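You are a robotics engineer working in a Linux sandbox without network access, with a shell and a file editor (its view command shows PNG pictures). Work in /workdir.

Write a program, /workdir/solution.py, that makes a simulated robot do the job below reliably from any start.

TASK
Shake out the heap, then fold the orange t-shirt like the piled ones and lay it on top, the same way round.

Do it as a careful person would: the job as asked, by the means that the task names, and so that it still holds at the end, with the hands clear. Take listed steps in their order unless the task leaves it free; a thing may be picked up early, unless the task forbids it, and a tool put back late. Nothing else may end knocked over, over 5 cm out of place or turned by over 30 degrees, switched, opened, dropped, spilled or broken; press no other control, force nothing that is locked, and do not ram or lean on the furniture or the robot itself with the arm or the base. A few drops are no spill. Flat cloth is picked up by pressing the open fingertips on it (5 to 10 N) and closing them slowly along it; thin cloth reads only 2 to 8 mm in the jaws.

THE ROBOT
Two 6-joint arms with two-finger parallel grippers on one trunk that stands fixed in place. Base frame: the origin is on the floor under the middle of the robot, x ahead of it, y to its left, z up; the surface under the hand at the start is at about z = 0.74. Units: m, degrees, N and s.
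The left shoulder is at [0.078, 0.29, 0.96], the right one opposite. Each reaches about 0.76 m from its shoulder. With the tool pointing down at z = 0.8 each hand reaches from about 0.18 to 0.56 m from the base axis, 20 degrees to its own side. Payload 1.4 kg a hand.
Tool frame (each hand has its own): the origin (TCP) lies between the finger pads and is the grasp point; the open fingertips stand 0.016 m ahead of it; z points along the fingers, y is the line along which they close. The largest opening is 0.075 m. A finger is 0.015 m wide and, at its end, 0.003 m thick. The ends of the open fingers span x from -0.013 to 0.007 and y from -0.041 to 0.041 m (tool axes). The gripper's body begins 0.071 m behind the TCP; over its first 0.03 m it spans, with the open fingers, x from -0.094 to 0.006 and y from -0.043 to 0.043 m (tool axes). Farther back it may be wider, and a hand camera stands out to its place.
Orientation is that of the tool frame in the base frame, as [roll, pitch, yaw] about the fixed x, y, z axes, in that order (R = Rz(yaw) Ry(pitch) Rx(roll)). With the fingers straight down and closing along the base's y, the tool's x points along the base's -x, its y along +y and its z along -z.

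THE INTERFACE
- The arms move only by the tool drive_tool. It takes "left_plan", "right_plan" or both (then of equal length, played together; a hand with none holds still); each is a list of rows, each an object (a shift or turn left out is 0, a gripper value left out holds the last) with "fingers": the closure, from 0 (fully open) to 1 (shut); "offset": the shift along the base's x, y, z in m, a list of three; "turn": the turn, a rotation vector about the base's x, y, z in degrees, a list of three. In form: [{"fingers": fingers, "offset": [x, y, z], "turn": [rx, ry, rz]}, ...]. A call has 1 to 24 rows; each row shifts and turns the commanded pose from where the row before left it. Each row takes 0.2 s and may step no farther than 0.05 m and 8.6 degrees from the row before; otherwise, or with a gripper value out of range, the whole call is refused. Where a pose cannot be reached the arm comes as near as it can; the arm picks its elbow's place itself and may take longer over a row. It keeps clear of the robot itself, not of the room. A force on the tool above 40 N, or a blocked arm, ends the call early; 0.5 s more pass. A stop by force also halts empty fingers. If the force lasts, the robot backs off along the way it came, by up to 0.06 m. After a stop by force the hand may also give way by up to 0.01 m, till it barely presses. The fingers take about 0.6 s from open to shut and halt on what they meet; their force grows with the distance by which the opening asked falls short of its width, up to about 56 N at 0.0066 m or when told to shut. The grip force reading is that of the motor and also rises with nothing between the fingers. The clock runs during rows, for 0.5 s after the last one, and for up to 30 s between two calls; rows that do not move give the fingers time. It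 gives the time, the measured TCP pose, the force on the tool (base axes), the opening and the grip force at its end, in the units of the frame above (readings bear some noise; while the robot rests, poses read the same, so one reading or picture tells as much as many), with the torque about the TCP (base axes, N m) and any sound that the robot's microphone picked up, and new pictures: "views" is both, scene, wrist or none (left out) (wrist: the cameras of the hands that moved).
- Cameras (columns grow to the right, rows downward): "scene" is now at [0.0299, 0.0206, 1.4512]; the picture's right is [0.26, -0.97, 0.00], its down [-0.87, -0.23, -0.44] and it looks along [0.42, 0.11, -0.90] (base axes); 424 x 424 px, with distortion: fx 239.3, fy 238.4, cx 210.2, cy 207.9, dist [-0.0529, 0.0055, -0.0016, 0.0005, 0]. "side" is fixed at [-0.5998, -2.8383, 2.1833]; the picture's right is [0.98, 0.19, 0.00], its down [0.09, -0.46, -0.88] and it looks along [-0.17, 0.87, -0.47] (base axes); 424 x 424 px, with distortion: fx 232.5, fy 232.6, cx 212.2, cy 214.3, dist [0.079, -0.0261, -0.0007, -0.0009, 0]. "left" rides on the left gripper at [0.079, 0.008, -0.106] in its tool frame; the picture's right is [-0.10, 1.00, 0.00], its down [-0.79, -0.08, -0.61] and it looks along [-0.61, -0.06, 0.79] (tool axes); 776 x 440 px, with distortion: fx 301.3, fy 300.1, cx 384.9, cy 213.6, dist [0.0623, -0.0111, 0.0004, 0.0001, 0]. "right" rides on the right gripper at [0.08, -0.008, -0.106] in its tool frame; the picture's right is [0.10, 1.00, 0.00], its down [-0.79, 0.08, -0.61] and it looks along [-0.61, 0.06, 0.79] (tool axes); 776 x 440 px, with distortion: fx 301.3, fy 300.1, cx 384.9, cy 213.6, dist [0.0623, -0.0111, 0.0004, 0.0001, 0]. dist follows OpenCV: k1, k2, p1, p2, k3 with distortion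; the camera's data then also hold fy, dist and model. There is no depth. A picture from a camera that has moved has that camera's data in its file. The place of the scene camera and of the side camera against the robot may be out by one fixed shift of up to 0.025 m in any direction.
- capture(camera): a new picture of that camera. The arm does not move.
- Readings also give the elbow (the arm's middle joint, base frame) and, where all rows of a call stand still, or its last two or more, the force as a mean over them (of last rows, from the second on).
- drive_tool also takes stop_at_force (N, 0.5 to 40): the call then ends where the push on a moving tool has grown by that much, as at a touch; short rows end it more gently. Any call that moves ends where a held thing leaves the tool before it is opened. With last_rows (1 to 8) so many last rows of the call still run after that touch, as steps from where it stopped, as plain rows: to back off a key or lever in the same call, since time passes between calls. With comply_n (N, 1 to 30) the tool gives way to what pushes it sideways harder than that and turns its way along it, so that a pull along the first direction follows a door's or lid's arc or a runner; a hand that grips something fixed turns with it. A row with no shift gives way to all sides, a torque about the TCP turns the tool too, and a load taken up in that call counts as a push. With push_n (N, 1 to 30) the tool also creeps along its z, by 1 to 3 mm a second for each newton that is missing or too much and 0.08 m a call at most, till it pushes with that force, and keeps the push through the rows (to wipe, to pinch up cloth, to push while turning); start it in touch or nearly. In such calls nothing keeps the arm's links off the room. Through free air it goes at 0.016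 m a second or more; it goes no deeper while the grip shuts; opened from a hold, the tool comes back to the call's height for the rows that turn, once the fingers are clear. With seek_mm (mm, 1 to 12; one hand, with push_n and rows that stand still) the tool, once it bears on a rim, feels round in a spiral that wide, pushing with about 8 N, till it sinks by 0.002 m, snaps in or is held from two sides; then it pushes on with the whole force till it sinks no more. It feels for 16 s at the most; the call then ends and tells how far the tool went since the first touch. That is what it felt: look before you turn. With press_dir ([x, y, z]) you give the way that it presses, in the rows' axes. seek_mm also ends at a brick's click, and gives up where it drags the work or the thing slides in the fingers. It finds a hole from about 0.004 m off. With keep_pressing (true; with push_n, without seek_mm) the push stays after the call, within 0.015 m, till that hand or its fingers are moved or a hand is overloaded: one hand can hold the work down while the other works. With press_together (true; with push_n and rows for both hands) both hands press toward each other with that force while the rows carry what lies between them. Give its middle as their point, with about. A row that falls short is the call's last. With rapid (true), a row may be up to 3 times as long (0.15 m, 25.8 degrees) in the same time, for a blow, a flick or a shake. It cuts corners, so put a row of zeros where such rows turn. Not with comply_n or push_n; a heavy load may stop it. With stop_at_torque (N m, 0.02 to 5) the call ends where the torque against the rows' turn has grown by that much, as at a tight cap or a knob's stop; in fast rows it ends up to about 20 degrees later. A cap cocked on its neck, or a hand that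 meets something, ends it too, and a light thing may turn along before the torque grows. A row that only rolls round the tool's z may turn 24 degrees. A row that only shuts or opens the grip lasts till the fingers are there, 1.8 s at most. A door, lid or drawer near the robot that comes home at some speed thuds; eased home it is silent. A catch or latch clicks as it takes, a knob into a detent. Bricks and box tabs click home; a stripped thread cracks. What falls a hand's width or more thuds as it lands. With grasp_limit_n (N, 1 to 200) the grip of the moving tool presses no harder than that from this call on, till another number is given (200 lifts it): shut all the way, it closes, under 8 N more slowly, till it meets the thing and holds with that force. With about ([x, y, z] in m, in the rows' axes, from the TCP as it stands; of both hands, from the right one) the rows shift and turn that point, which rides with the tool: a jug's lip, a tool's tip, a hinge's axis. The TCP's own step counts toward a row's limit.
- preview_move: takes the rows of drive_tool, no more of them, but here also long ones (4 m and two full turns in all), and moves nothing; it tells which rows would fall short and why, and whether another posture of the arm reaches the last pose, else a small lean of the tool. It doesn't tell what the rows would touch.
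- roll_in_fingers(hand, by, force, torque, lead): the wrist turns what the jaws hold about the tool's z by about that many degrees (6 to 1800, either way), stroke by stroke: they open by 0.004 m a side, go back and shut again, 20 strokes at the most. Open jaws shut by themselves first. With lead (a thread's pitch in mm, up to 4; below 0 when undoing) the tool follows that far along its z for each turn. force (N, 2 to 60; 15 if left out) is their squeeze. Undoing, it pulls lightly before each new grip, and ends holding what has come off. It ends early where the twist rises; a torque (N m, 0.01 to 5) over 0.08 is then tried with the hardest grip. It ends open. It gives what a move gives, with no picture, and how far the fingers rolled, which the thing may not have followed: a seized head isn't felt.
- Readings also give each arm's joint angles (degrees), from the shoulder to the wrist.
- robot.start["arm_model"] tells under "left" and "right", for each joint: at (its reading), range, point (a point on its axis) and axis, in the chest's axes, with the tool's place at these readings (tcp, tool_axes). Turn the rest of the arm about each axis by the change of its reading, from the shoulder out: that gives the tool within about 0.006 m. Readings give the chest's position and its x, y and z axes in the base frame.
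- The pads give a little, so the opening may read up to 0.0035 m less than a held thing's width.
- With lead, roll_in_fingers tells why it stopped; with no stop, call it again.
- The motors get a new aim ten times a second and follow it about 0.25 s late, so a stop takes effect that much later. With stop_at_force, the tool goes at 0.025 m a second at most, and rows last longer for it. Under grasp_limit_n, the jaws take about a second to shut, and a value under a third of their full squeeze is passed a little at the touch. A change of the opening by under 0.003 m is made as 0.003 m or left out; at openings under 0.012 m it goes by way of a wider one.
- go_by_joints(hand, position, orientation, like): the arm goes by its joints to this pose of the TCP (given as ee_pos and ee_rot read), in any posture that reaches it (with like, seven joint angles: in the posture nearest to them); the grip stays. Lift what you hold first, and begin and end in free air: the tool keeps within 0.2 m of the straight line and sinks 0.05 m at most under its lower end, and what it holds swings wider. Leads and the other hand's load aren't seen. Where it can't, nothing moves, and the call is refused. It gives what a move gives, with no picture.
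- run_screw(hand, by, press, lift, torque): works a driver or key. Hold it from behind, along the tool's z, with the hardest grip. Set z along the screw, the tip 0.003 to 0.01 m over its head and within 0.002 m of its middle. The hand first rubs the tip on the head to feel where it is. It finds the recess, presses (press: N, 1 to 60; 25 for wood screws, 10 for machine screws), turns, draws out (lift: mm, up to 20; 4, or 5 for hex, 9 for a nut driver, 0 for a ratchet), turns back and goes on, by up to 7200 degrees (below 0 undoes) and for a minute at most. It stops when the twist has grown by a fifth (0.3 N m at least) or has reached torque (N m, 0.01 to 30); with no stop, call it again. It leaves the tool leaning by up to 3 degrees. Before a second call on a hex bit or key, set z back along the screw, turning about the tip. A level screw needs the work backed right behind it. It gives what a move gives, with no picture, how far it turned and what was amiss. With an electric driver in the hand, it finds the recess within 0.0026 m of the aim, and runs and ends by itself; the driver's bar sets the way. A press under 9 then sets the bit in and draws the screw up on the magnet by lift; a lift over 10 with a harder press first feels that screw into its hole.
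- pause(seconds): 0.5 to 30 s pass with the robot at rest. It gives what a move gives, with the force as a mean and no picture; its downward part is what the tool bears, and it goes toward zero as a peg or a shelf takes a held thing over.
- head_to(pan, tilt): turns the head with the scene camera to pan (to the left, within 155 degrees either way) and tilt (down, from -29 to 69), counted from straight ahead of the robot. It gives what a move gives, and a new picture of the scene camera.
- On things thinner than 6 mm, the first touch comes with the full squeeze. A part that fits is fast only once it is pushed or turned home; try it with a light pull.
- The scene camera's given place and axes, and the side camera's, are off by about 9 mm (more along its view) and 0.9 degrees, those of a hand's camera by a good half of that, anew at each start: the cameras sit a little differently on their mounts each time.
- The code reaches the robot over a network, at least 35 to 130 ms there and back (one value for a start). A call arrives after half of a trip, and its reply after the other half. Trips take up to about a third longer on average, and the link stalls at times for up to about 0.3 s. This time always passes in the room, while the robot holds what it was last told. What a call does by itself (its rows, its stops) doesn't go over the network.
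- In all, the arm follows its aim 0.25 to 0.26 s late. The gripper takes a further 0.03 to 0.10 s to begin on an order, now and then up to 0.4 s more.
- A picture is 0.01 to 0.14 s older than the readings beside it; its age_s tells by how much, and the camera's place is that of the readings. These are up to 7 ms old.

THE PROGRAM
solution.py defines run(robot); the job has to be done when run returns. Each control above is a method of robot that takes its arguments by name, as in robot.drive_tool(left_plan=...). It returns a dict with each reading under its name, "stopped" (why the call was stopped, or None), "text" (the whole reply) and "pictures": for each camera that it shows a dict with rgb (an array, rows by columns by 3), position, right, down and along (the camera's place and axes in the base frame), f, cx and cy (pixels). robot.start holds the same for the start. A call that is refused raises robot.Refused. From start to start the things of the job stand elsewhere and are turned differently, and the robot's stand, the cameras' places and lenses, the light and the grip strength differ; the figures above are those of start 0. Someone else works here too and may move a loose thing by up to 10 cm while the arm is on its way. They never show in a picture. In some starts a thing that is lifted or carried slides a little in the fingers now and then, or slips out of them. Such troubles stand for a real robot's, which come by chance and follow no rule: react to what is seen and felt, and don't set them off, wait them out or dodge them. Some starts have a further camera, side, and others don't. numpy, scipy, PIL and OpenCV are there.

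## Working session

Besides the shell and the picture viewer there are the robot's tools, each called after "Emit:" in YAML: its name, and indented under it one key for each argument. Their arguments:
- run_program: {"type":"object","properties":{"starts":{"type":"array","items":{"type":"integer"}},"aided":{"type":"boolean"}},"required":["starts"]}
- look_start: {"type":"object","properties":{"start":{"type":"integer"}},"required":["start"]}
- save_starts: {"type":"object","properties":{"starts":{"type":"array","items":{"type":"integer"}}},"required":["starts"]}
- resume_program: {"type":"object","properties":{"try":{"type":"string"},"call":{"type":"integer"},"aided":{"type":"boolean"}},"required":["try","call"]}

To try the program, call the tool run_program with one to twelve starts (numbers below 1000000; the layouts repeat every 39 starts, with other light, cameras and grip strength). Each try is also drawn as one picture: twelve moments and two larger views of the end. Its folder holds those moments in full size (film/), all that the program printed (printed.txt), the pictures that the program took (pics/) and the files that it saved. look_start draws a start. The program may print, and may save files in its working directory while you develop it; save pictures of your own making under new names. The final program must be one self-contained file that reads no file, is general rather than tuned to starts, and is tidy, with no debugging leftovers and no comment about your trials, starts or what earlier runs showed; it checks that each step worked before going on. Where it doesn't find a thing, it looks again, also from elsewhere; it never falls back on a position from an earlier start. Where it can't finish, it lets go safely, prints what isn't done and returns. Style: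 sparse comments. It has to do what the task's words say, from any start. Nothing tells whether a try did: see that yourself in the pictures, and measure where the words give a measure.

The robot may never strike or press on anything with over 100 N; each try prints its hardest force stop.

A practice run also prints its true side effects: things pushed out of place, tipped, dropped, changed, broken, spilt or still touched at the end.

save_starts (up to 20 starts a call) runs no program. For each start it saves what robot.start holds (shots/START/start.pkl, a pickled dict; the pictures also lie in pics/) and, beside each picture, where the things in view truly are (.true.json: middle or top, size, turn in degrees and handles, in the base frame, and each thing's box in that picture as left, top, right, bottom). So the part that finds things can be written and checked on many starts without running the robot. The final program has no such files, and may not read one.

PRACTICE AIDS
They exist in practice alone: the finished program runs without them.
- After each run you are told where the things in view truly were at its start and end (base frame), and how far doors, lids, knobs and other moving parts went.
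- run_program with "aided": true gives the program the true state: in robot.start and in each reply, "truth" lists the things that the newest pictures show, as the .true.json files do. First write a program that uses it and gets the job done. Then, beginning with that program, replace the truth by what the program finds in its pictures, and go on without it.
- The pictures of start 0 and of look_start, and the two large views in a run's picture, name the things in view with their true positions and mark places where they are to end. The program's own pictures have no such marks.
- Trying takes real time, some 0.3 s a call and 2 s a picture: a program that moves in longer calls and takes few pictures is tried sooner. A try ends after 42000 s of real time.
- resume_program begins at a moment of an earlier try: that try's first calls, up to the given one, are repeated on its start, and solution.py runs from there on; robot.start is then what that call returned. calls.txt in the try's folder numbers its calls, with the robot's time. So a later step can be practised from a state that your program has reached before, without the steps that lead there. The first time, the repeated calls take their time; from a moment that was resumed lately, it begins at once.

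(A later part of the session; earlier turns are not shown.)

View /workdir/m.png

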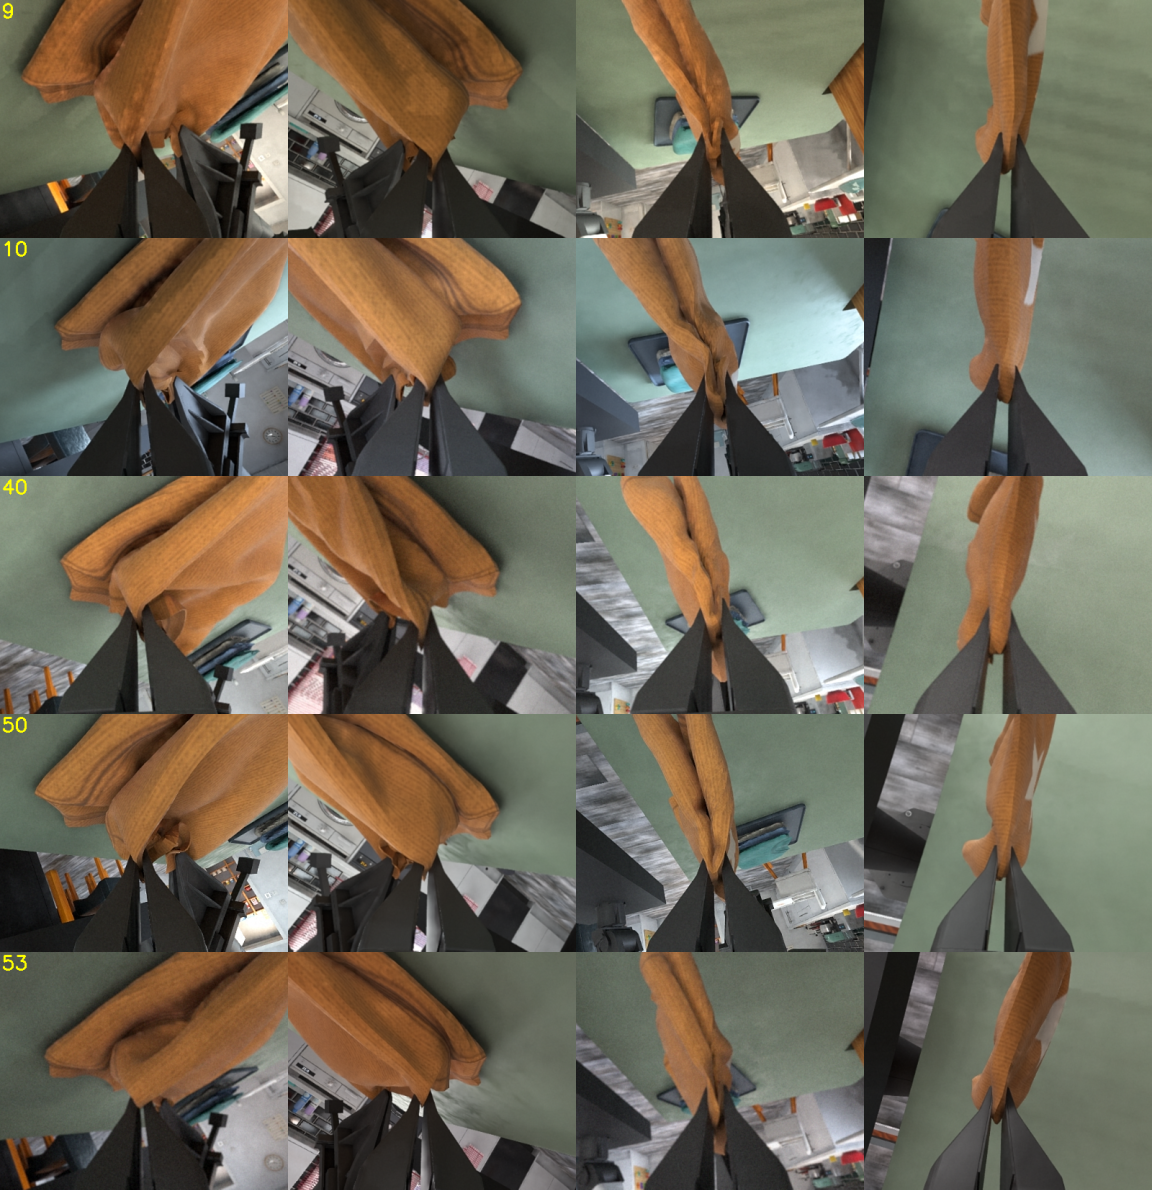

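```bash
cd /workdir/dev; ls; cat mk.sh; wc -l p*_*.py; cat p1_base.py p2_arm.py
```

```text
cl.py
col.py
dbg.py
dry.py
dry2.py
e1.py
e10.py
e11.py
e12.py
e13.py
e2.py
e3.py
e4.py
e5.py
e6.py
e7.py
e8.py
e9.py
ev.py
fitc.py
fitc2.py
fitk.py
fo.py
ga.py
gp.py
gq.py
kin.py
ld.py
lib0.py
lib1.py
lib2.py
ly.py
mk.sh
mont.py
mp.py
p1_base.py
p2_035.py
p2_040.py
p2_042.py
p2_047.py
p2_048.py
p2_arm.py
p2_old.py
p3_035.py
p3_040.py
p3_047.py
p3_048.py
p3_old.py
p3_see.py
p4_023.py
p4_035.py
p4_038.py
p4_040.py
p4_042.py
p4_043.py
p4_044.py
p4_047.py
p4_048.py
p4_hang.py
p4_job.py
p4_old.py
pk.sh
probe.py
ps.py
reach.py
reach2.py
reach3.py
sc.py
seq.py
sm.py
st.py
sv.py
t1.py
tops.py
tpl.py
v.py
vis.py
wfit.py
wp.py
wv.py
x.py
x_037.py
x_wide.py
#!/bin/bash
cd /workdir; cat dev/p1_base.py dev/p2_arm.py dev/p3_see.py dev/p4_job.py > solution.py
[ "$1" = final ] || cat dev/dbg.py $@ >> solution.py
python3 -m py_compile solution.py && wc -l solution.py
    75 p1_base.py
   261 p2_035.py
   265 p2_040.py
   265 p2_042.py
   292 p2_047.py
   287 p2_048.py
   287 p2_arm.py
   228 p2_old.py
   247 p3_035.py
   286 p3_040.py
   309 p3_047.py
   323 p3_048.py
   220 p3_old.py
   323 p3_see.py
   168 p4_023.py
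   204 p4_035.py
   258 p4_038.py
   253 p4_040.py
   322 p4_042.py
   363 p4_043.py
   349 p4_044.py
   352 p4_047.py
   391 p4_048.py
   205 p4_hang.py
   391 p4_job.py
   192 p4_old.py
  7116 total
"""Shakes out the orange t-shirt, folds it like the piled ones and lays it on their pile."""
import copy

import cv2
import numpy as np
from scipy.ndimage import binary_fill_holes, distance_transform_edt
from scipy.optimize import least_squares
from scipy.spatial.distance import cdist
from scipy.spatial.transform import Rotation

HANDS = ('left', 'right')
SIDE = {'left': 1, 'right': -1}
UP = np.array([0., 0., 1.])
TABLE = 0.74
PILE_TOP = 0.804
TIP = 0.016


class Failed(Exception):
    """A step did not work."""


class Missed(Failed):
    """A grip did not work, and the shirt still lies much as it did."""


def vec(*values):
    return np.array(values, float)


def dot(a, b):
    return (a * b).sum(-1, keepdims=True)


def unit(degrees):
    return vec(np.cos(np.radians(degrees)), np.sin(np.radians(degrees)), 0)


def turn(degrees):
    return Rotation.from_rotvec(np.array(degrees, float), degrees=True).as_matrix()


def turn_between(start, end):
    return Rotation.from_matrix(end @ start.T).as_rotvec(degrees=True)


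def facing(heading, lean=0, tilt=0):
    """Fingers down, closing across the heading; lean swings them ahead, tilt to the left."""
    return turn([0, 0, heading]) @ turn([tilt, 0, 0]) @ turn([0, -lean, 0]) @ np.diag([-1., 1, -1])


class Frame:
    """A place on the table, with its first axis toward the collar and its second to the left."""

    def __init__(self, x, y, angle):
        self.x, self.y, self.angle = x, y, angle
        self.axes = np.array([unit(angle), unit(angle + 90), UP])

    def __call__(self, along, across, z=0.):
        return self.world(vec(along, across, z))

    def world(self, points):
        return vec(self.x, self.y, 0) + points @ self.axes

    def local(self, points):
        return (points - vec(self.x, self.y, 0)) @ self.axes.T

    def moved(self, along=0., across=0., angle=0.):
        return Frame(*self(along, across)[:2], self.angle + angle)

    def toward(self, other, share):
        return Frame(*(a + (b - a) * share for a, b in
                       ((self.x, other.x), (self.y, other.y), (self.angle, other.angle))))


# ---------------------------------------------------------------- arms

LINKS = (0.264, 0.2522, 0.0739, 0.1825)
KINK = 13.75
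JOINT_LOW, JOINT_HIGH = vec(-150, -84, 30, -83, -70, -112), vec(150, 114, 165, 83, 70, 112)
STIFFNESS = vec(80, 78, 80, 15, 12, 12)
RADII = vec(*[.035] * 4, .05, .04, .04, .04, .045, .035, .04, .035, .04, .05, .03, .025)
WRIST, BULKY = slice(8, 11), [-4, -3, -1]
# Balls round a hand (tool axes from the fingertips, and radius), which must clear the trunk's front beam.
HULL = np.array([(-.075, .041, -.078, .027), (-.075, -.041, -.078, .027), (-.008, .016, -.076, .05),
                 (-.008, -.016, -.076, .05), (.097, 0, -.13, .01), (-.012, 0, -.037, .049), (-.042, 0, -.193, .032)])
BEAM_FRONT, BEAM_BOTTOM, BEAM_TOP = .161, .8, .858
LEEWAY = np.array([(lean, tilt, yaw) for lean in range(-40, 41, 5) for tilt in range(-45, 46, 9)
                   for yaw in range(-30, 31, 10)], float)


class Posture:
    """Joints and covering balls of an arm with its fingertips at tip; takes many attitudes at once."""

    def __init__(self, hand, tip, attitude):
        x, z = attitude[..., 0], attitude[..., 2]
        base = vec(.06, .3 * SIDE[hand], .96)
        wrist = tip - LINKS[3] * z - .044 * x
        out = (wrist - base) * vec(1, 1, 0)
        out /= np.sqrt(dot(out, out))
        across = np.cross(UP, out)
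        last = z - across * dot(z, across)
        last /= np.sqrt(dot(last, last))
        normal = np.cross(last, across)
        shoulder, knuckle = base + .02 * out, wrist - LINKS[2] * last
        span = np.sqrt(dot(knuckle - shoulder, knuckle - shoulder))

        def pitch(v):
            return np.arctan2(dot(v, out), v[..., 2:]) % (2 * np.pi)

        bend = (LINKS[0] ** 2 + span ** 2 - LINKS[1] ** 2) / (2 * LINKS[0] * span)
        upper = pitch(knuckle - shoulder) - np.arccos(np.clip(bend, -1, 1))
        elbow = shoulder + LINKS[0] * (out * np.sin(upper) + UP * np.cos(upper))
        fore = pitch(knuckle - elbow)
        self.joints = vec(0, 0, KINK, -KINK, 0, 0) + np.degrees(np.concatenate(
            [np.arctan2(out[..., 1:2], out[..., :1]), upper, fore - upper, pitch(last) - fore,
             np.arcsin(dot(z, across)), np.arctan2(dot(np.cross(x, normal), z), -dot(normal, x))], -1))
        self.slack = (np.minimum(self.joints - JOINT_LOW, JOINT_HIGH - self.joints).min(-1)
                      - 1e3 * np.maximum(span[..., 0] - LINKS[0] - LINKS[1], 0))
        self.balls = np.stack([
            *(a + (b - a) * t for a, b in ((shoulder, elbow), (elbow, knuckle)) for t in (0, .25, .5, .75)),
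            knuckle, wrist + .04 * normal, wrist + .07 * normal, wrist + .035 * z, tip - .13 * z - .044 * x,
            tip - .11 * z - .05 * x, tip - .05 * z, tip - .122 * z + .08 * x], -2)
        hull = np.concatenate([self.balls[..., WRIST, :], tip + HULL[:, :3] @ np.swapaxes(attitude, -1, -2)], -2)
        nearest = np.clip(hull, (-1, -1, BEAM_BOTTOM), (BEAM_FRONT, 1, BEAM_TOP))
        self.clearance = (np.linalg.norm(hull - nearest, axis=-1) - np.r_[RADII[WRIST], HULL[:, 3]]).min(-1)
        self.pivots = [base, shoulder, elbow, knuckle, wrist, wrist]
        self.hinges = [UP, across, across, across, normal, z]


def pose_of(hand, joints):
    out, across = unit(joints[0]), unit(joints[0] + 90)
    upper, fore, last = (out * np.sin(a) + UP * np.cos(a) for a in
                         np.radians(np.cumsum(joints[1:4]) - vec(0, KINK, 0)))
    z = last * np.cos(np.radians(joints[4])) + across * np.sin(np.radians(joints[4]))
    x = turn(z * joints[5]) @ np.cross(across, last)
    wrist = vec(.06, .3 * SIDE[hand], .96) + .02 * out + vec(*LINKS[:3]) @ np.array([upper, fore, last])
    return wrist + LINKS[3] * z + .044 * x, np.column_stack([x, np.cross(z, x), z])


def pressing(hand, tip, attitude, force):
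    """The command under which the soft joints press the fingertips down at tip with that force."""
    arm = Posture(hand, tip, attitude)
    hinges = np.array(arm.hinges)
    levers = np.cross(hinges, tip - np.array(arm.pivots))
    give = levers @ (-force * UP) / STIFFNESS
    return tip + give @ levers, turn(np.degrees(give @ hinges)) @ attitude


def sunk(hand, pose, z):
    """The pose at height z on the slanting line along which the arm gives way when it presses down."""
    tip, attitude = pose
    give = pressing(hand, tip, attitude, 1)[0] - tip
    return tip + give * (z - tip[2]) / give[2], attitude


def gaps(left, right):
    apart = cdist(left.reshape(-1, 3), right.reshape(-1, 3)).reshape(*left.shape[:2], *right.shape[:2])
    return (apart - RADII[:, None, None] - RADII).min((1, 3))


def attitudes(hand, tips, wish, level, pile, before):
    """The least costly attitudes near the wished one at all tips: costs, attitudes and balls at each tip."""
    leeway = LEEWAY[LEEWAY[:, 1] == 0] if level else LEEWAY
    options = wish @ turn(np.outer(leeway[:, 0], [0, -1, 0])) @ turn(np.outer(leeway[:, 1], [1, 0, 0]))
    cost = leeway ** 2 @ vec(1, 1, 4 if level else 2)
    if before:
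        options = options @ turn(np.outer(leeway[:, 2], [0, 0, 2]))
        rolls = Posture(hand, tips[0], options).joints[:, 5] - Posture(hand, *before[hand]).joints[5]
        cost = cost + 1e3 * np.maximum(np.abs(rolls) - 80, 0) + P['steady'] * turn_between(before[hand][1], options) ** 2 @ np.ones(3)
    else:
        options = turn(np.outer(leeway[:, 2], UP)) @ options
    arms = [Posture(hand, tip, options) for tip in tips]
    for arm in arms:
        bulky = arm.balls[:, BULKY]
        ground = TABLE + .01
        if pile is not None:
            ground = np.where(np.linalg.norm(pile.local(bulky)[..., :2], axis=-1) < .14, PILE_TOP + .01, ground)
        above = (bulky[..., 2] - RADII[BULKY] - ground).min(1)
        slack = np.minimum(arm.slack, np.minimum(arm.joints[:, 2] - JOINT_LOW[2], JOINT_HIGH[2] - arm.joints[:, 2]) - 15)
        cost = (cost + 1e3 * np.maximum((7 if level else 4) - slack, 0)
                + 1e6 * np.maximum(-np.minimum(above, arm.clearance - .02), 0))
    best = np.argsort(cost)[:200]
    return cost[best], options[best], [arm.balls[best] for arm in arms]


def arrange(wish, *others, level=False, pile=None, before=None):
    """Keeps the fingertips where wished and turns the hands so that the arms get there, and to the other poses.

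    Given the poses before, the hands may also roll less than wished.
    """
    options = [attitudes(hand, [poses[hand][0] for poses in (wish, *others)], wish[hand][1], level, pile, before)
               for hand in wish]
    total = options[0][0]
    if len(wish) == 2:
        apart = np.min(list(map(gaps, options[0][2], options[1][2])), 0)
        total = total[:, None] + options[1][0] + 2e5 * np.maximum(.036 - apart, 0)
    picks = np.unravel_index(total.argmin(), total.shape)
    return {hand: (wish[hand][0], option[1][i]) for hand, option, i in zip(wish, options, picks)}


def shifted(poses, offset):
    return {hand: (tip + (offset[hand] if isinstance(offset, dict) else offset), attitude)
            for hand, (tip, attitude) in poses.items()}


def parted(poses, distance):
    """The poses with each hand that much farther from the other one."""
    line = poses['left'][0] - poses['right'][0]
    return shifted(poses, {hand: line / np.linalg.norm(line) * distance * SIDE[hand] for hand in HANDS})


def jaws(poses, opening):
    """The poses at which the lower fingertips of tilted jaws, that far open, lie at the given ones."""
    return shifted(poses, {hand: attitude[:, 1] * np.sign(attitude[2, 1]) * opening / 2
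                           for hand, (_, attitude) in poses.items()})


class Arms:
    """Moves the hands by poses: {hand: (fingertip position, attitude)}."""

    PARKED = {'left': (vec(.25, .52, .96), facing(0, 10)), 'right': (vec(.2, -.58, .98), facing(-40))}

    def __init__(self, robot):
        self.robot, self.reading = robot, robot.start
        self.aim = {hand: self.pose(hand) for hand in HANDS}

    def pose(self, hand):
        attitude = Rotation.from_euler('xyz', self.reading[hand + '_ee_rot'], degrees=True).as_matrix()
        return np.array(self.reading[hand + '_ee_pos']) + TIP * attitude[:, 2], attitude

    def sight(self, hand):
        return self.reading['pictures'][hand], *self.pose(hand), self.reading[hand + '_finger_gap']

    def hold(self, least=.0004):
        """Whether both hands have at least that much cloth between their fingers."""
        return all(least < self.reading[hand + '_finger_gap'] < .02 for hand in HANDS)

    def play(self, steps, openings=None, views=None, **options):
        """Runs one row a step and returns how many steps were left undone."""
        for first in range(0, len(steps), 24):
            plans = {hand + '_plan': [] for hand in steps[0]}
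            for i, step in enumerate(steps[first:first + 24], first):
                for hand, (tip, attitude) in step.items():
                    tip0, attitude0 = self.aim[hand]
                    row = {'offset': (tip - tip0 - TIP * (attitude - attitude0)[:, 2]).tolist(),
                           'turn': turn_between(attitude0, attitude).tolist()}
                    if openings is not None:
                        row['fingers'] = float(1 - openings[min(i, len(openings) - 1)] / .075)
                    plans[hand + '_plan'].append(row)
                    self.aim[hand] = tip, attitude
            if views and first + 24 >= len(steps):
                options['views'] = views
            self.reading = self.robot.drive_tool(**plans, **options)
            if self.reading['stopped'] or 'short by' in self.reading['text']:
                self.aim.update({hand: self.pose(hand) for hand in steps[0]})
                return len(steps) - first
        return 0

    def route(self, ways, speed, rate=40):
        keys = [{hand: self.aim[hand] for hand in ways[0]}, *ways]
        turns = [{h: turn_between(a[h][1], b[h][1]) for h in b} for a, b in zip(keys, ways)]
        times = np.cumsum([0] + [
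            max(max(np.linalg.norm(b[h][0] - a[h][0]) / speed, np.linalg.norm(t[h]) / rate, 1e-6) for h in b)
            for a, b, t in zip(keys, ways, turns)])
        steps = []
        for now in np.linspace(0, times[-1], int(times[-1] / .2) + 2)[1:]:
            i = min(np.searchsorted(times, now), len(ways)) - 1
            share = (now - times[i]) / (times[i + 1] - times[i])
            steps.append({h: (tip + (ways[i][h][0] - tip) * share, turn(turns[i][h] * share) @ attitude)
                          for h, (tip, attitude) in keys[i].items()})
        return steps

    def go(self, *ways, speed=.2, rest=0, **options):
        steps = self.route(ways, speed)
        return not self.play(steps + steps[-1:] * rest, **options)

    def travel(self, goal, **options):
        """Goes through free air by even turns of the joints."""
        for _ in range(2):
            ends = {h: (Posture(h, *self.aim[h]).joints, Posture(h, *goal[h]).joints) for h in goal}
            ways = [{h: pose_of(h, a + (b - a) * share) for h, (a, b) in ends.items()}
                    for share in np.linspace(0, 1, 13)[1:-1]]
            if self.go(*ways, goal, speed=.235, **options):
                return
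        raise Failed('the hands could not get to their place')

    def park(self, **options):
        self.travel(self.PARKED, **options)

    def carry(self, *ways, speed=.18, **options):
        """Follows the ways with cloth in both hands, and goes on after a mere hitch."""
        for _ in range(3):
            done = self.go(*ways, speed=speed, **options)
            if not self.hold():
                raise Failed('the shirt slipped out of the fingers')
            if done:
                return
            distance = [sum(np.linalg.norm(way[h][0] - self.aim[h][0]) for h in HANDS) for way in ways]
            ways = ways[min(np.argmin(distance) + 1, len(ways) - 1):]
        if distance[-1] > .04:
            raise Failed('the hands could not carry the shirt on')

    def press(self, poses, force=6, **options):
        """Lowers the fingertips on to what lies under them; the force may be given for each hand."""
        poses = dict(poses)
        force = force if isinstance(force, dict) else dict.fromkeys(poses, force)
        ways = [{hand: sunk(hand, pose, pose[0][2] + .012) for hand, pose in poses.items()}]
        for _ in range(4):
            self.go(*ways, {hand: pressing(hand, *pose, force[hand]) for hand, pose in poses.items()},
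                    speed=.025, rest=2, stop_at_force=25, **options)
            if self.reading['stopped']:
                raise Missed('the hands could not get down to the shirt')
            excess = {hand: self.reading.get(hand + '_mean force', self.reading[hand + '_force'])[2] - force[hand]
                      for hand in poses}
            wrong = [hand for hand in poses if not -1.5 < excess[hand] < 8]
            if not wrong:
                return
            ways = []
            for hand in wrong:
                poses[hand] = sunk(hand, poses[hand], self.pose(hand)[0][2] - (.002 if excess[hand] < 0 else 0))

    def pinch(self, opening):
        """Closes the pressing fingertips along the cloth."""
        self.play([shifted(self.aim, UP * .0015 * (i % 2)) for i in range(7)],
                  openings=[*np.linspace(opening, .015, 6)[1:], 0])

    def let_go(self):
        self.play([self.aim] * 2, openings=[.03])
        back = shifted(self.aim, {hand: -.04 * attitude[:, 2] for hand, (_, attitude) in self.aim.items()})
        self.go(arrange(back), arrange(shifted(parted(back, .025), UP * .07)), speed=.1)

    def scoop(self, poses, opening, depth):
        """Slides the lower fingertips of tilted jaws from the poses under two opposite edges, and shuts them."""
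        start = jaws({hand: pressing(hand, *sunk(hand, pose, self.pose(hand)[0][2]), P['preload'])
                      for hand, pose in poses.items()}, -opening)
        end = parted(start, -depth - .005)
        self.play([jaws(start, opening)])
        for _ in range(4):
            if self.go(jaws(end, opening), speed=.025, stop_at_force=18):
                break
            stuck = max(HANDS, key=lambda hand: np.linalg.norm(jaws(end, opening)[hand][0] - self.aim[hand][0]))
            end.update(shifted({stuck: end[stuck]}, UP * .0015))
            self.go({stuck: shifted(parted(self.aim, .004), UP * .004)[stuck]})
        else:
            raise Missed('the fingers could not get under the shirt')
        openings = [*np.linspace(opening, .015, 6)[1:], 0, 0]
        self.play([jaws(end, max(width, .01)) for width in openings], openings=openings)

    def gather(self, poses, opening, way):
        """Shuts the jaws on a thick edge: the lower fingertips slide that way along the table, the upper ones stay."""
        start = jaws({hand: pressing(hand, *sunk(hand, pose, self.pose(hand)[0][2]), P['preload'])
                      for hand, pose in poses.items()}, -opening)
        openings = [opening, *np.linspace(opening, .015, 8)[1:], 0, 0]
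        self.play([jaws(shifted(start, way * (opening - max(width, .01)) * P['gather']), max(width, .01)) for width in openings], openings=openings)

    def unclasp(self, way):
        """Opens tilted jaws and draws them off the cloth's end along the way."""
        self.play([self.aim] * 2, openings=[.032])
        out = arrange(shifted(self.aim, way), before=self.aim)
        self.go(out, speed=.06)
        self.go(*(arrange(shifted(parted(out, .5 * rise), UP * rise)) for rise in (.03, .06, .1)), speed=.15)
```

```bash
cd /workdir/dev; cat p3_see.py
```

```text
# ---------------------------------------------------------------- sight

def outline(corners, z, step=.005):
    """Points along a closed line of (along, across) corners, and the normals on its left."""
    points, normals = [], []
    for a, b in zip(corners, np.roll(corners, -1, 0)):
        length = np.linalg.norm(b - a)
        count = max(1, int(length / step))
        points += [[*(a + (b - a) * (i + .5) / count), z] for i in range(count)]
        normals += [vec(a[1] - b[1], b[0] - a[0], 0) / length] * count
    return np.array(points), np.array(normals)


def joined(*outlines):
    return tuple(np.vstack(parts) for parts in zip(*outlines))


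# The shirt's frame has its origin in the star on the chest.
HEM, NECK, COLLAR, HALF_WIDTH = -.219, .125, .141, .135
HALF = [(HEM, .135), (-.015, .135), (-.03, .169), (.045, .216), (.103, .113), (.13, .056), (.141, .047),
        (.129, .025)]
SHIRT = np.array(HALF + [(NECK, 0)] + [(a, -b) for a, b in HALF[::-1]])
STAR = np.array([unit(36 * i)[:2] * (.016 if i % 2 else .04) for i in range(10)])
FOLDED = np.array([(-.083, .062), (-.072, .068), (-.022, .077), (.048, .079), (.066, .075), (.079, .054),
                   (.089, .048), (.083, .03), (.079, 0), (.081, -.02), (.088, -.037), (.078, -.043),
                   (.075, -.062), (.066, -.073), (.05, -.079), (-.064, -.075), (-.077, -.066),
                   (-.083, -.04), (-.087, 0)])
FLAT_EDGES = joined(outline(SHIRT, TABLE + .004), outline(STAR, TABLE + .007))
PILE_EDGES = outline(FOLDED, PILE_TOP - .01)
# A colour is its strong channel, its weak one and the least log ratio of the two.
ORANGE, TEAL = (0, 2, .48), (1, 0, .37)
CELL = .002
GRID = np.stack(np.meshgrid(np.arange(.05, .81, CELL), np.arange(-.64, .6, CELL), [0.], indexing='ij'),
                -1)[:, :, 0]


class View:
    """A picture with its camera."""

    def __init__(self, picture):
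        self.position = np.array(picture['position'], float)
        self.axes = np.array([picture[key] for key in ('right', 'down', 'along')], float).T
        self.focal = vec(picture['f'], picture.get('fy', picture['f']))
        self.centre = vec(picture['cx'], picture['cy'])
        self.lens = picture.get('dist', np.zeros(5))
        self.rgb = cv2.GaussianBlur(picture['rgb'].astype(np.float32), (0, 0), .6) + 3

    def moved(self, change, pivot):
        view, rotation = copy.copy(self), turn(change[3:])
        view.position = pivot + rotation @ (self.position - pivot) + change[:3]
        view.axes = rotation @ self.axes
        return view

    def project(self, points):
        seen = (points - self.position) @ self.axes
        x, y = np.moveaxis(seen[..., :2] / np.maximum(seen[..., 2:], 1e-3), -1, 0)
        k1, k2, p1, p2 = self.lens[:4]
        r = np.minimum(x * x + y * y, 3)
        gain = 1 + k1 * r + k2 * r * r
        return self.centre + self.focal * np.stack([x * gain + 2 * p1 * x * y + p2 * (r + 2 * x * x),
                                                    y * gain + 2 * p2 * x * y + p1 * (r + 2 * y * y)], -1)

    def sample(self, points):
        pixels = self.project(points).astype(np.float32)
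        return cv2.remap(self.rgb, pixels, None, cv2.INTER_LINEAR, borderValue=(np.nan,) * 3)

    def tint(self, colour, points):
        """By how much the colour passes its test at the points, allowing for glare, and its chroma."""
        rgb = self.sample(points)
        strong, weak = rgb[..., colour[0]], rgb[..., colour[1]]
        return np.log(strong / weak) + np.clip(strong / 130 - 1.83, 0, 1) - colour[2], strong - weak

    def cover(self, colour, z):
        """Over GRID at height z: 1 where the colour shows, -1 where another does, 0 where unseen."""
        return np.nan_to_num(np.sign(self.tint(colour, GRID + UP * z)[0]))

    def hide(self, balls):
        """Blanks what these balls of an arm may cover."""
        hidden = np.zeros(self.rgb.shape[:2], np.uint8)
        sizes = (RADII + .015) * self.focal[0] / ((balls - self.position) @ self.axes[:, 2])
        for centre, size in zip(self.project(balls), sizes):
            cv2.circle(hidden, centre.round().astype(int).tolist(), int(np.clip(size, 1, 200)), 1, -1)
        self.rgb[hidden > 0] = np.nan

    def ends(self, colour, points, normals, reach):
        """Where the colour ends along each normal: which were found, and how far out."""
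        offsets = np.linspace(-reach, reach, 41)
        level, chroma = self.tint(colour, points[:, None] + normals[:, None] * offsets[:, None])
        width = int(np.clip(.05 / reach, 2, 8))
        crossing = (level[:, :-2 * width] > 0) & (level[:, 2 * width:] < 0)
        drop = np.where(crossing, np.nan_to_num(chroma[:, :-2 * width] - chroma[:, 2 * width:]), 0)
        middle = offsets[width:-width]
        best = middle[(drop * (1 - .5 * np.abs(middle) / reach)).argmax(1)]
        weight = np.maximum(drop, 0) ** 2 * (np.abs(middle - best[:, None]) < .004)
        return drop.max(1) > 12, (weight @ middle) / (weight.sum(1) + 1e-9)

    def edges(self, colour, points, normals, reach):
        """The same ends in the picture: which were found, their pixels, the pixel normals."""
        found, offsets = self.ends(colour, points, normals, reach)
        spots = points + normals * offsets[:, None]
        pixels = self.project(spots)
        tangent = self.project(spots + np.cross(UP, normals) * 1e-3) - pixels
        return found, pixels[found], (tangent[:, ::-1] * vec(1, -1) / np.sqrt(dot(tangent, tangent)))[found]


class HandCamera:
    """A hand's camera, set right on its mount by the open fingertips that it shows."""

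    def __init__(self, picture, tip, attitude, opening):
        view, ends, seen = View(picture), self.ends(tip, attitude, opening), []
        for column, row in view.project(ends).round().astype(int):
            patch = view.rgb[row - 45:row + 45, column - 35:column + 35]
            behind, finger = np.median(patch[:8].reshape(-1, 3), 0), patch[-8:].reshape(-1, 3)
            finger = finger[np.argsort(finger.sum(1))[:100]].mean(0)
            dark = biggest((patch - (behind + finger) / 2) @ (behind - finger) < 0)
            top = dark.any(1).argmax()
            seen.append([column - 35 + np.nonzero(dark[top:top + 3])[1].mean(), row - 45 + top] if top
                        else [np.nan] * 2)
        self.shift = np.zeros(3)
        if np.isfinite(seen).all():
            fit = least_squares(lambda x: np.r_[(view.project(ends - attitude @ x * .005) - seen).ravel(), x],
                                np.zeros(3))
            if fit.cost < 15:
                self.shift = fit.x * .005

    @staticmethod
    def ends(tip, attitude, opening):
        return tip + np.outer([-1, 1], attitude[:, 1] * (opening / 2 + .0025)) + attitude[:, 0] * .004

    def view(self, picture, tip, attitude, opening):
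        """The picture's view, with the gripper blanked."""
        view = View(picture)
        view.position += attitude @ self.shift
        rows, columns = np.indices(view.rgb.shape[:2])
        for (column, row), outward in zip(view.project(self.ends(tip, attitude, opening)), (-1, 1)):
            down, out = rows - row + 8, (columns - column) * outward
            view.rgb[(down > 120) | (down > 0) & (out > -12 - .15 * down) & (out < 10 + 1.3 * down)] = np.nan
        return view


def biggest(mask):
    count, labels, stats, _ = cv2.connectedComponentsWithStats(mask.astype(np.uint8), connectivity=4)
    return labels == 1 + stats[1:, 4].argmax() if count > 1 else mask


def drawn(corners, frame):
    cells = (frame.world(np.c_[corners, np.zeros(len(corners))]) - GRID[0, 0])[:, 1::-1] / CELL
    mask = np.zeros(GRID.shape[:2], np.uint8)
    return cv2.fillPoly(mask, [np.round(cells * 16).astype(np.int32)], 1, shift=4) > 0


def overlap(a, b):
    return (a & b).sum() / max((a | b).sum(), 1)


def adjust(views, things, reaches=(.02, .012, .008, .006), freedom=(.03, .03, 10)):
    """Fits cameras and things to the edges seen.

    views: (view, pivot, spread of its six errors); things: (colour, edges, frame).
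    """
    def state(x):
        cameras, places = x[:6 * len(views)].reshape(-1, 6), x[6 * len(views):].reshape(-1, 3)
        return ([view.moved(c * spread, pivot) for (view, pivot, spread), c in zip(views, cameras)],
                [frame.moved(*(p * freedom)) for (_, _, frame), p in zip(things, places)])

    def misfit(x):
        cameras, frames = state(x)
        return np.concatenate([x] + [
            dot(cameras[i].project(frames[j].world(things[j][1][0][found])) - pixels, normals)[:, 0]
            * 200 / cameras[i].rgb.shape[1] for i, j, (found, pixels, normals) in matches])

    x = np.zeros(6 * len(views) + 3 * len(things))
    for reach in reaches:
        cameras, frames = state(x)
        matches = [(i, j, camera.edges(colour, frames[j].world(points), normals @ frames[j].axes, reach))
                   for i, camera in enumerate(cameras) for j, (colour, (points, normals), _) in enumerate(things)]
        x = least_squares(misfit, x, loss='soft_l1', xtol=1e-3, max_nfev=12).x
    return state(x)


def locate(view, colour, edges, frame, reaches=(.02, .012, .008, .006)):
    return adjust([(view, view.position, np.zeros(6))], [(colour, edges, frame)], reaches)[1][0]


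def silhouette(points, normals, eye, radius):
    """Where the eye sees a rounded edge end, without the far stretches that it only grazes."""
    rays = points - eye
    slant = dot(rays, normals) / -rays[:, 2:]
    keep = slant[:, 0] < 1
    return (points + normals * radius * (np.hypot(slant, 1) - 1))[keep], normals[keep]


def best_turn(mask, corners, middle):
    angle = max(range(-180, 180, 4), key=lambda a: overlap(mask, drawn(corners, Frame(*middle[:2], a))))
    return Frame(*middle[:2], angle)


def collar_shading(view, frame):
    """How uneven the pile's top looks where the frame puts the collar."""
    along, across = np.meshgrid(np.arange(.015, .066, .003), np.arange(-.036, .037, .003))
    shade = np.log(view.sample(frame.world(np.dstack([along, across, 0 * along + PILE_TOP]))).sum(-1))
    return np.nan_to_num(np.abs(cv2.Laplacian(cv2.GaussianBlur(shade, (0, 0), 1), -1))[2:-2, 2:-2]).mean()


def find_pile(view):
    top = biggest(view.cover(TEAL, PILE_TOP - .01) > 0)
    if not .018 < top.sum() * CELL ** 2 < .032:
        return None
    rough = best_turn(top, FOLDED, GRID[top].mean(0))
    rough = max((rough.moved(angle=angle) for angle in (0, 90, 180, -90)), key=lambda f: collar_shading(view, f))
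    pile = locate(view, TEAL, PILE_EDGES, rough)
    return Frame(pile.x, pile.y, (pile.angle + 180) % 360 - 180)


class Shirt:
    """What a view shows of the shirt, whose edges are that much higher than those of open cloth on the table."""

    def __init__(self, view, rise=0., region=True):
        self.view, self.rise = view, rise
        cloth = biggest((view.cover(ORANGE, TABLE + .007 + rise) > 0) & region)
        self.mask = binary_fill_holes(cloth)
        self.area = self.mask.sum() * CELL ** 2
        star = biggest(self.mask & ~cloth)
        self.star = GRID[star].mean(0) if .0009 < star.sum() * CELL ** 2 < .003 else None

    def spread(self):
        """Its frame if it lies open with the front up."""
        if self.star is None:
            return None
        frame = locate(self.view, ORANGE, FLAT_EDGES, best_turn(self.mask, SHIRT, self.star))
        return frame if overlap(self.mask, drawn(SHIRT, frame)) > .75 else None

    def face_down(self):
        """Its frame, with the first axis toward the hem, when the collar is toward the robot."""
        frames = [self.cover_by(SHIRT, angle) for angle in range(140, 231, 3)]
        return self.refit(max(frames, key=lambda frame: overlap(self.mask, drawn(SHIRT, frame))).moved(angle=-180))

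    def half_folded(self, angle):
        """The same frame, turned nearly by angle, when the right side is folded in."""
        return self.refit(self.cover_by(np.c_[-SHIRT[:, 0], np.maximum(SHIRT[:, 1], -.08)], angle), -1)

    def cover_by(self, corners, angle):
        """The frame at that angle in which these corners cover it best."""
        frame = Frame(.4, 0, angle)
        frame = Frame(*(frame(0, 0) + GRID[self.mask].mean(0) - GRID[drawn(corners, frame)].mean(0))[:2], angle)
        return Frame(*(frame(0, 0) + offset_between(drawn(corners, frame) * 1., self.mask * 1.))[:2], angle)

    def refit(self, back, folded=0):
        """The frame of the face-down shirt, fitted to its body's edges except on the folded side."""
        points, normals = outline(SHIRT, TABLE + .004)
        keep = (points[:, 0] > -.19) & (np.abs(points[:, 1]) < .136) & (-points[:, 1] * folded < .06)
        return locate(self.view, ORANGE, (points[keep], normals[keep]), back.moved(angle=180)).moved(angle=-180)

    def rim(self):
        """The points and normals of its outline."""
        contour = max(cv2.findContours(self.mask.astype(np.uint8), cv2.RETR_EXTERNAL, cv2.CHAIN_APPROX_NONE)[0], key=len)
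        corners = cv2.approxPolyDP(contour, 1, True)[::-1, 0]
        points, normals = outline(GRID[corners[:, 1], corners[:, 0], :2], TABLE + .004 + self.rise)
        return points + normals * CELL / 2, normals

    def align(self, view, tip):
        """The view of a hand with a fingertip on the table at tip, moved to agree with this one, and how well."""
        drop = UP * (TABLE + .002 - tip[2])
        view, tip = view.moved(np.r_[drop, 0, 0, 0], tip), tip + drop
        near = view.cover(ORANGE, TABLE + .004 + self.rise) * (np.linalg.norm(GRID[..., :2] - tip[:2], axis=-1) < .08)
        shift = -offset_between(self.mask * 2. - 1, near)
        rim = self.rim()
        if self.rise:
            rim = silhouette(*rim, view.position + shift, .6 * self.rise)
        view = adjust([(view.moved(np.r_[shift, 0, 0, 0], tip), tip + shift, vec(.01, .01, .001, 4, 4, 4))],
                      [(ORANGE, rim, Frame(0, 0, 0))], (.03, .025, .02, .012, .008), 0)[0][0]
        seen = np.isfinite(view.sample(rim[0] + rim[1] * vec(-.006, .006)[:, None, None])).all((0, 2))
        return view, view.edges(ORANGE, *rim, .006)[0][seen].mean() if seen.any() else 0

    def follow(self, view, back, side, expected):
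        """Where the frame back has gone in a later view, going by the outline of the side left lying."""
        points, normals = self.rim()
        points, normals = back.local(points), normals @ back.axes.T
        keep = side * points[:, 1] < np.where(points[:, 0] < -.1, .03, -.02)
        return locate(view, ORANGE, (points[keep], normals[keep]), expected, (.03, .02, .012, .008))

    def cuff(self, back, side):
        """The outermost point of a sleeve."""
        cells = back.local(GRID[self.mask])[:, :2]
        cells = cells[cells[:, 0] < .03]
        return cells[side * cells[:, 1] >= np.percentile(side * cells[:, 1], 99.7)].mean(0)

    def shoulder(self, back, side, widest, inset):
        """A place that far inside the upper seam of a sleeve, as far out as the sleeve allows."""
        across = side * min(widest, abs(self.cuff(back, side)[1]) - .017)
        return vec(self.reach(back, across, -1) + .004 + inset * .87, across - side * inset * .5)

    def edge(self, frame, along, side):
        """How far the cloth goes to that side at this place on the first axis."""
        return self.reach(frame.moved(angle=90), -along, side)

    def reach(self, frame, across, sign):
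        """How far the cloth goes toward the collar (sign 1) or the hem (sign -1) on that line."""
        cells = frame.local(GRID[self.mask])
        along = cells[np.abs(cells[:, 1] - across) < .008, 0] * sign
        return sign * np.percentile(along, 99.5) if len(along) else 0.

    def box(self, angle):
        """The middle of the folded shirt, turned nearly by angle, with its half length and half width."""
        cells = GRID[self.mask]
        frame = Frame(*cells.mean(0)[:2], angle)
        for _ in range(3):
            local = frame.local(cells)
            stations = np.linspace(*np.percentile(local[:, 0], [12, 85]), 9)
            sides = np.array([np.percentile(local[np.abs(local[:, 0] - a) < .006, 1], [0, 100]) for a in stations])
            slope, across = np.polyfit(stations, sides.mean(1), 1)
            ends = np.percentile(local[np.abs(local[:, 1]) < .06, 0], [.3, 99.7])
            frame = frame.moved(ends.mean(), across, np.degrees(slope))
        return frame, np.ptp(ends) / 2, np.diff(sides).mean() / 2


def offset_between(first, second, reach=35):
    """How far the second cover of GRID puts a thing from where the first one does."""
    score = cv2.matchTemplate(first.astype(np.float32), second[reach:-reach, reach:-reach].astype(np.float32),
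                              cv2.TM_CCORR)
    shifts = reach - np.stack(np.indices(score.shape), -1).reshape(-1, 2)
    return np.r_[shifts[(score.ravel() - .3 * dot(shifts, shifts)[:, 0]).argmax()] * CELL, 0]
```

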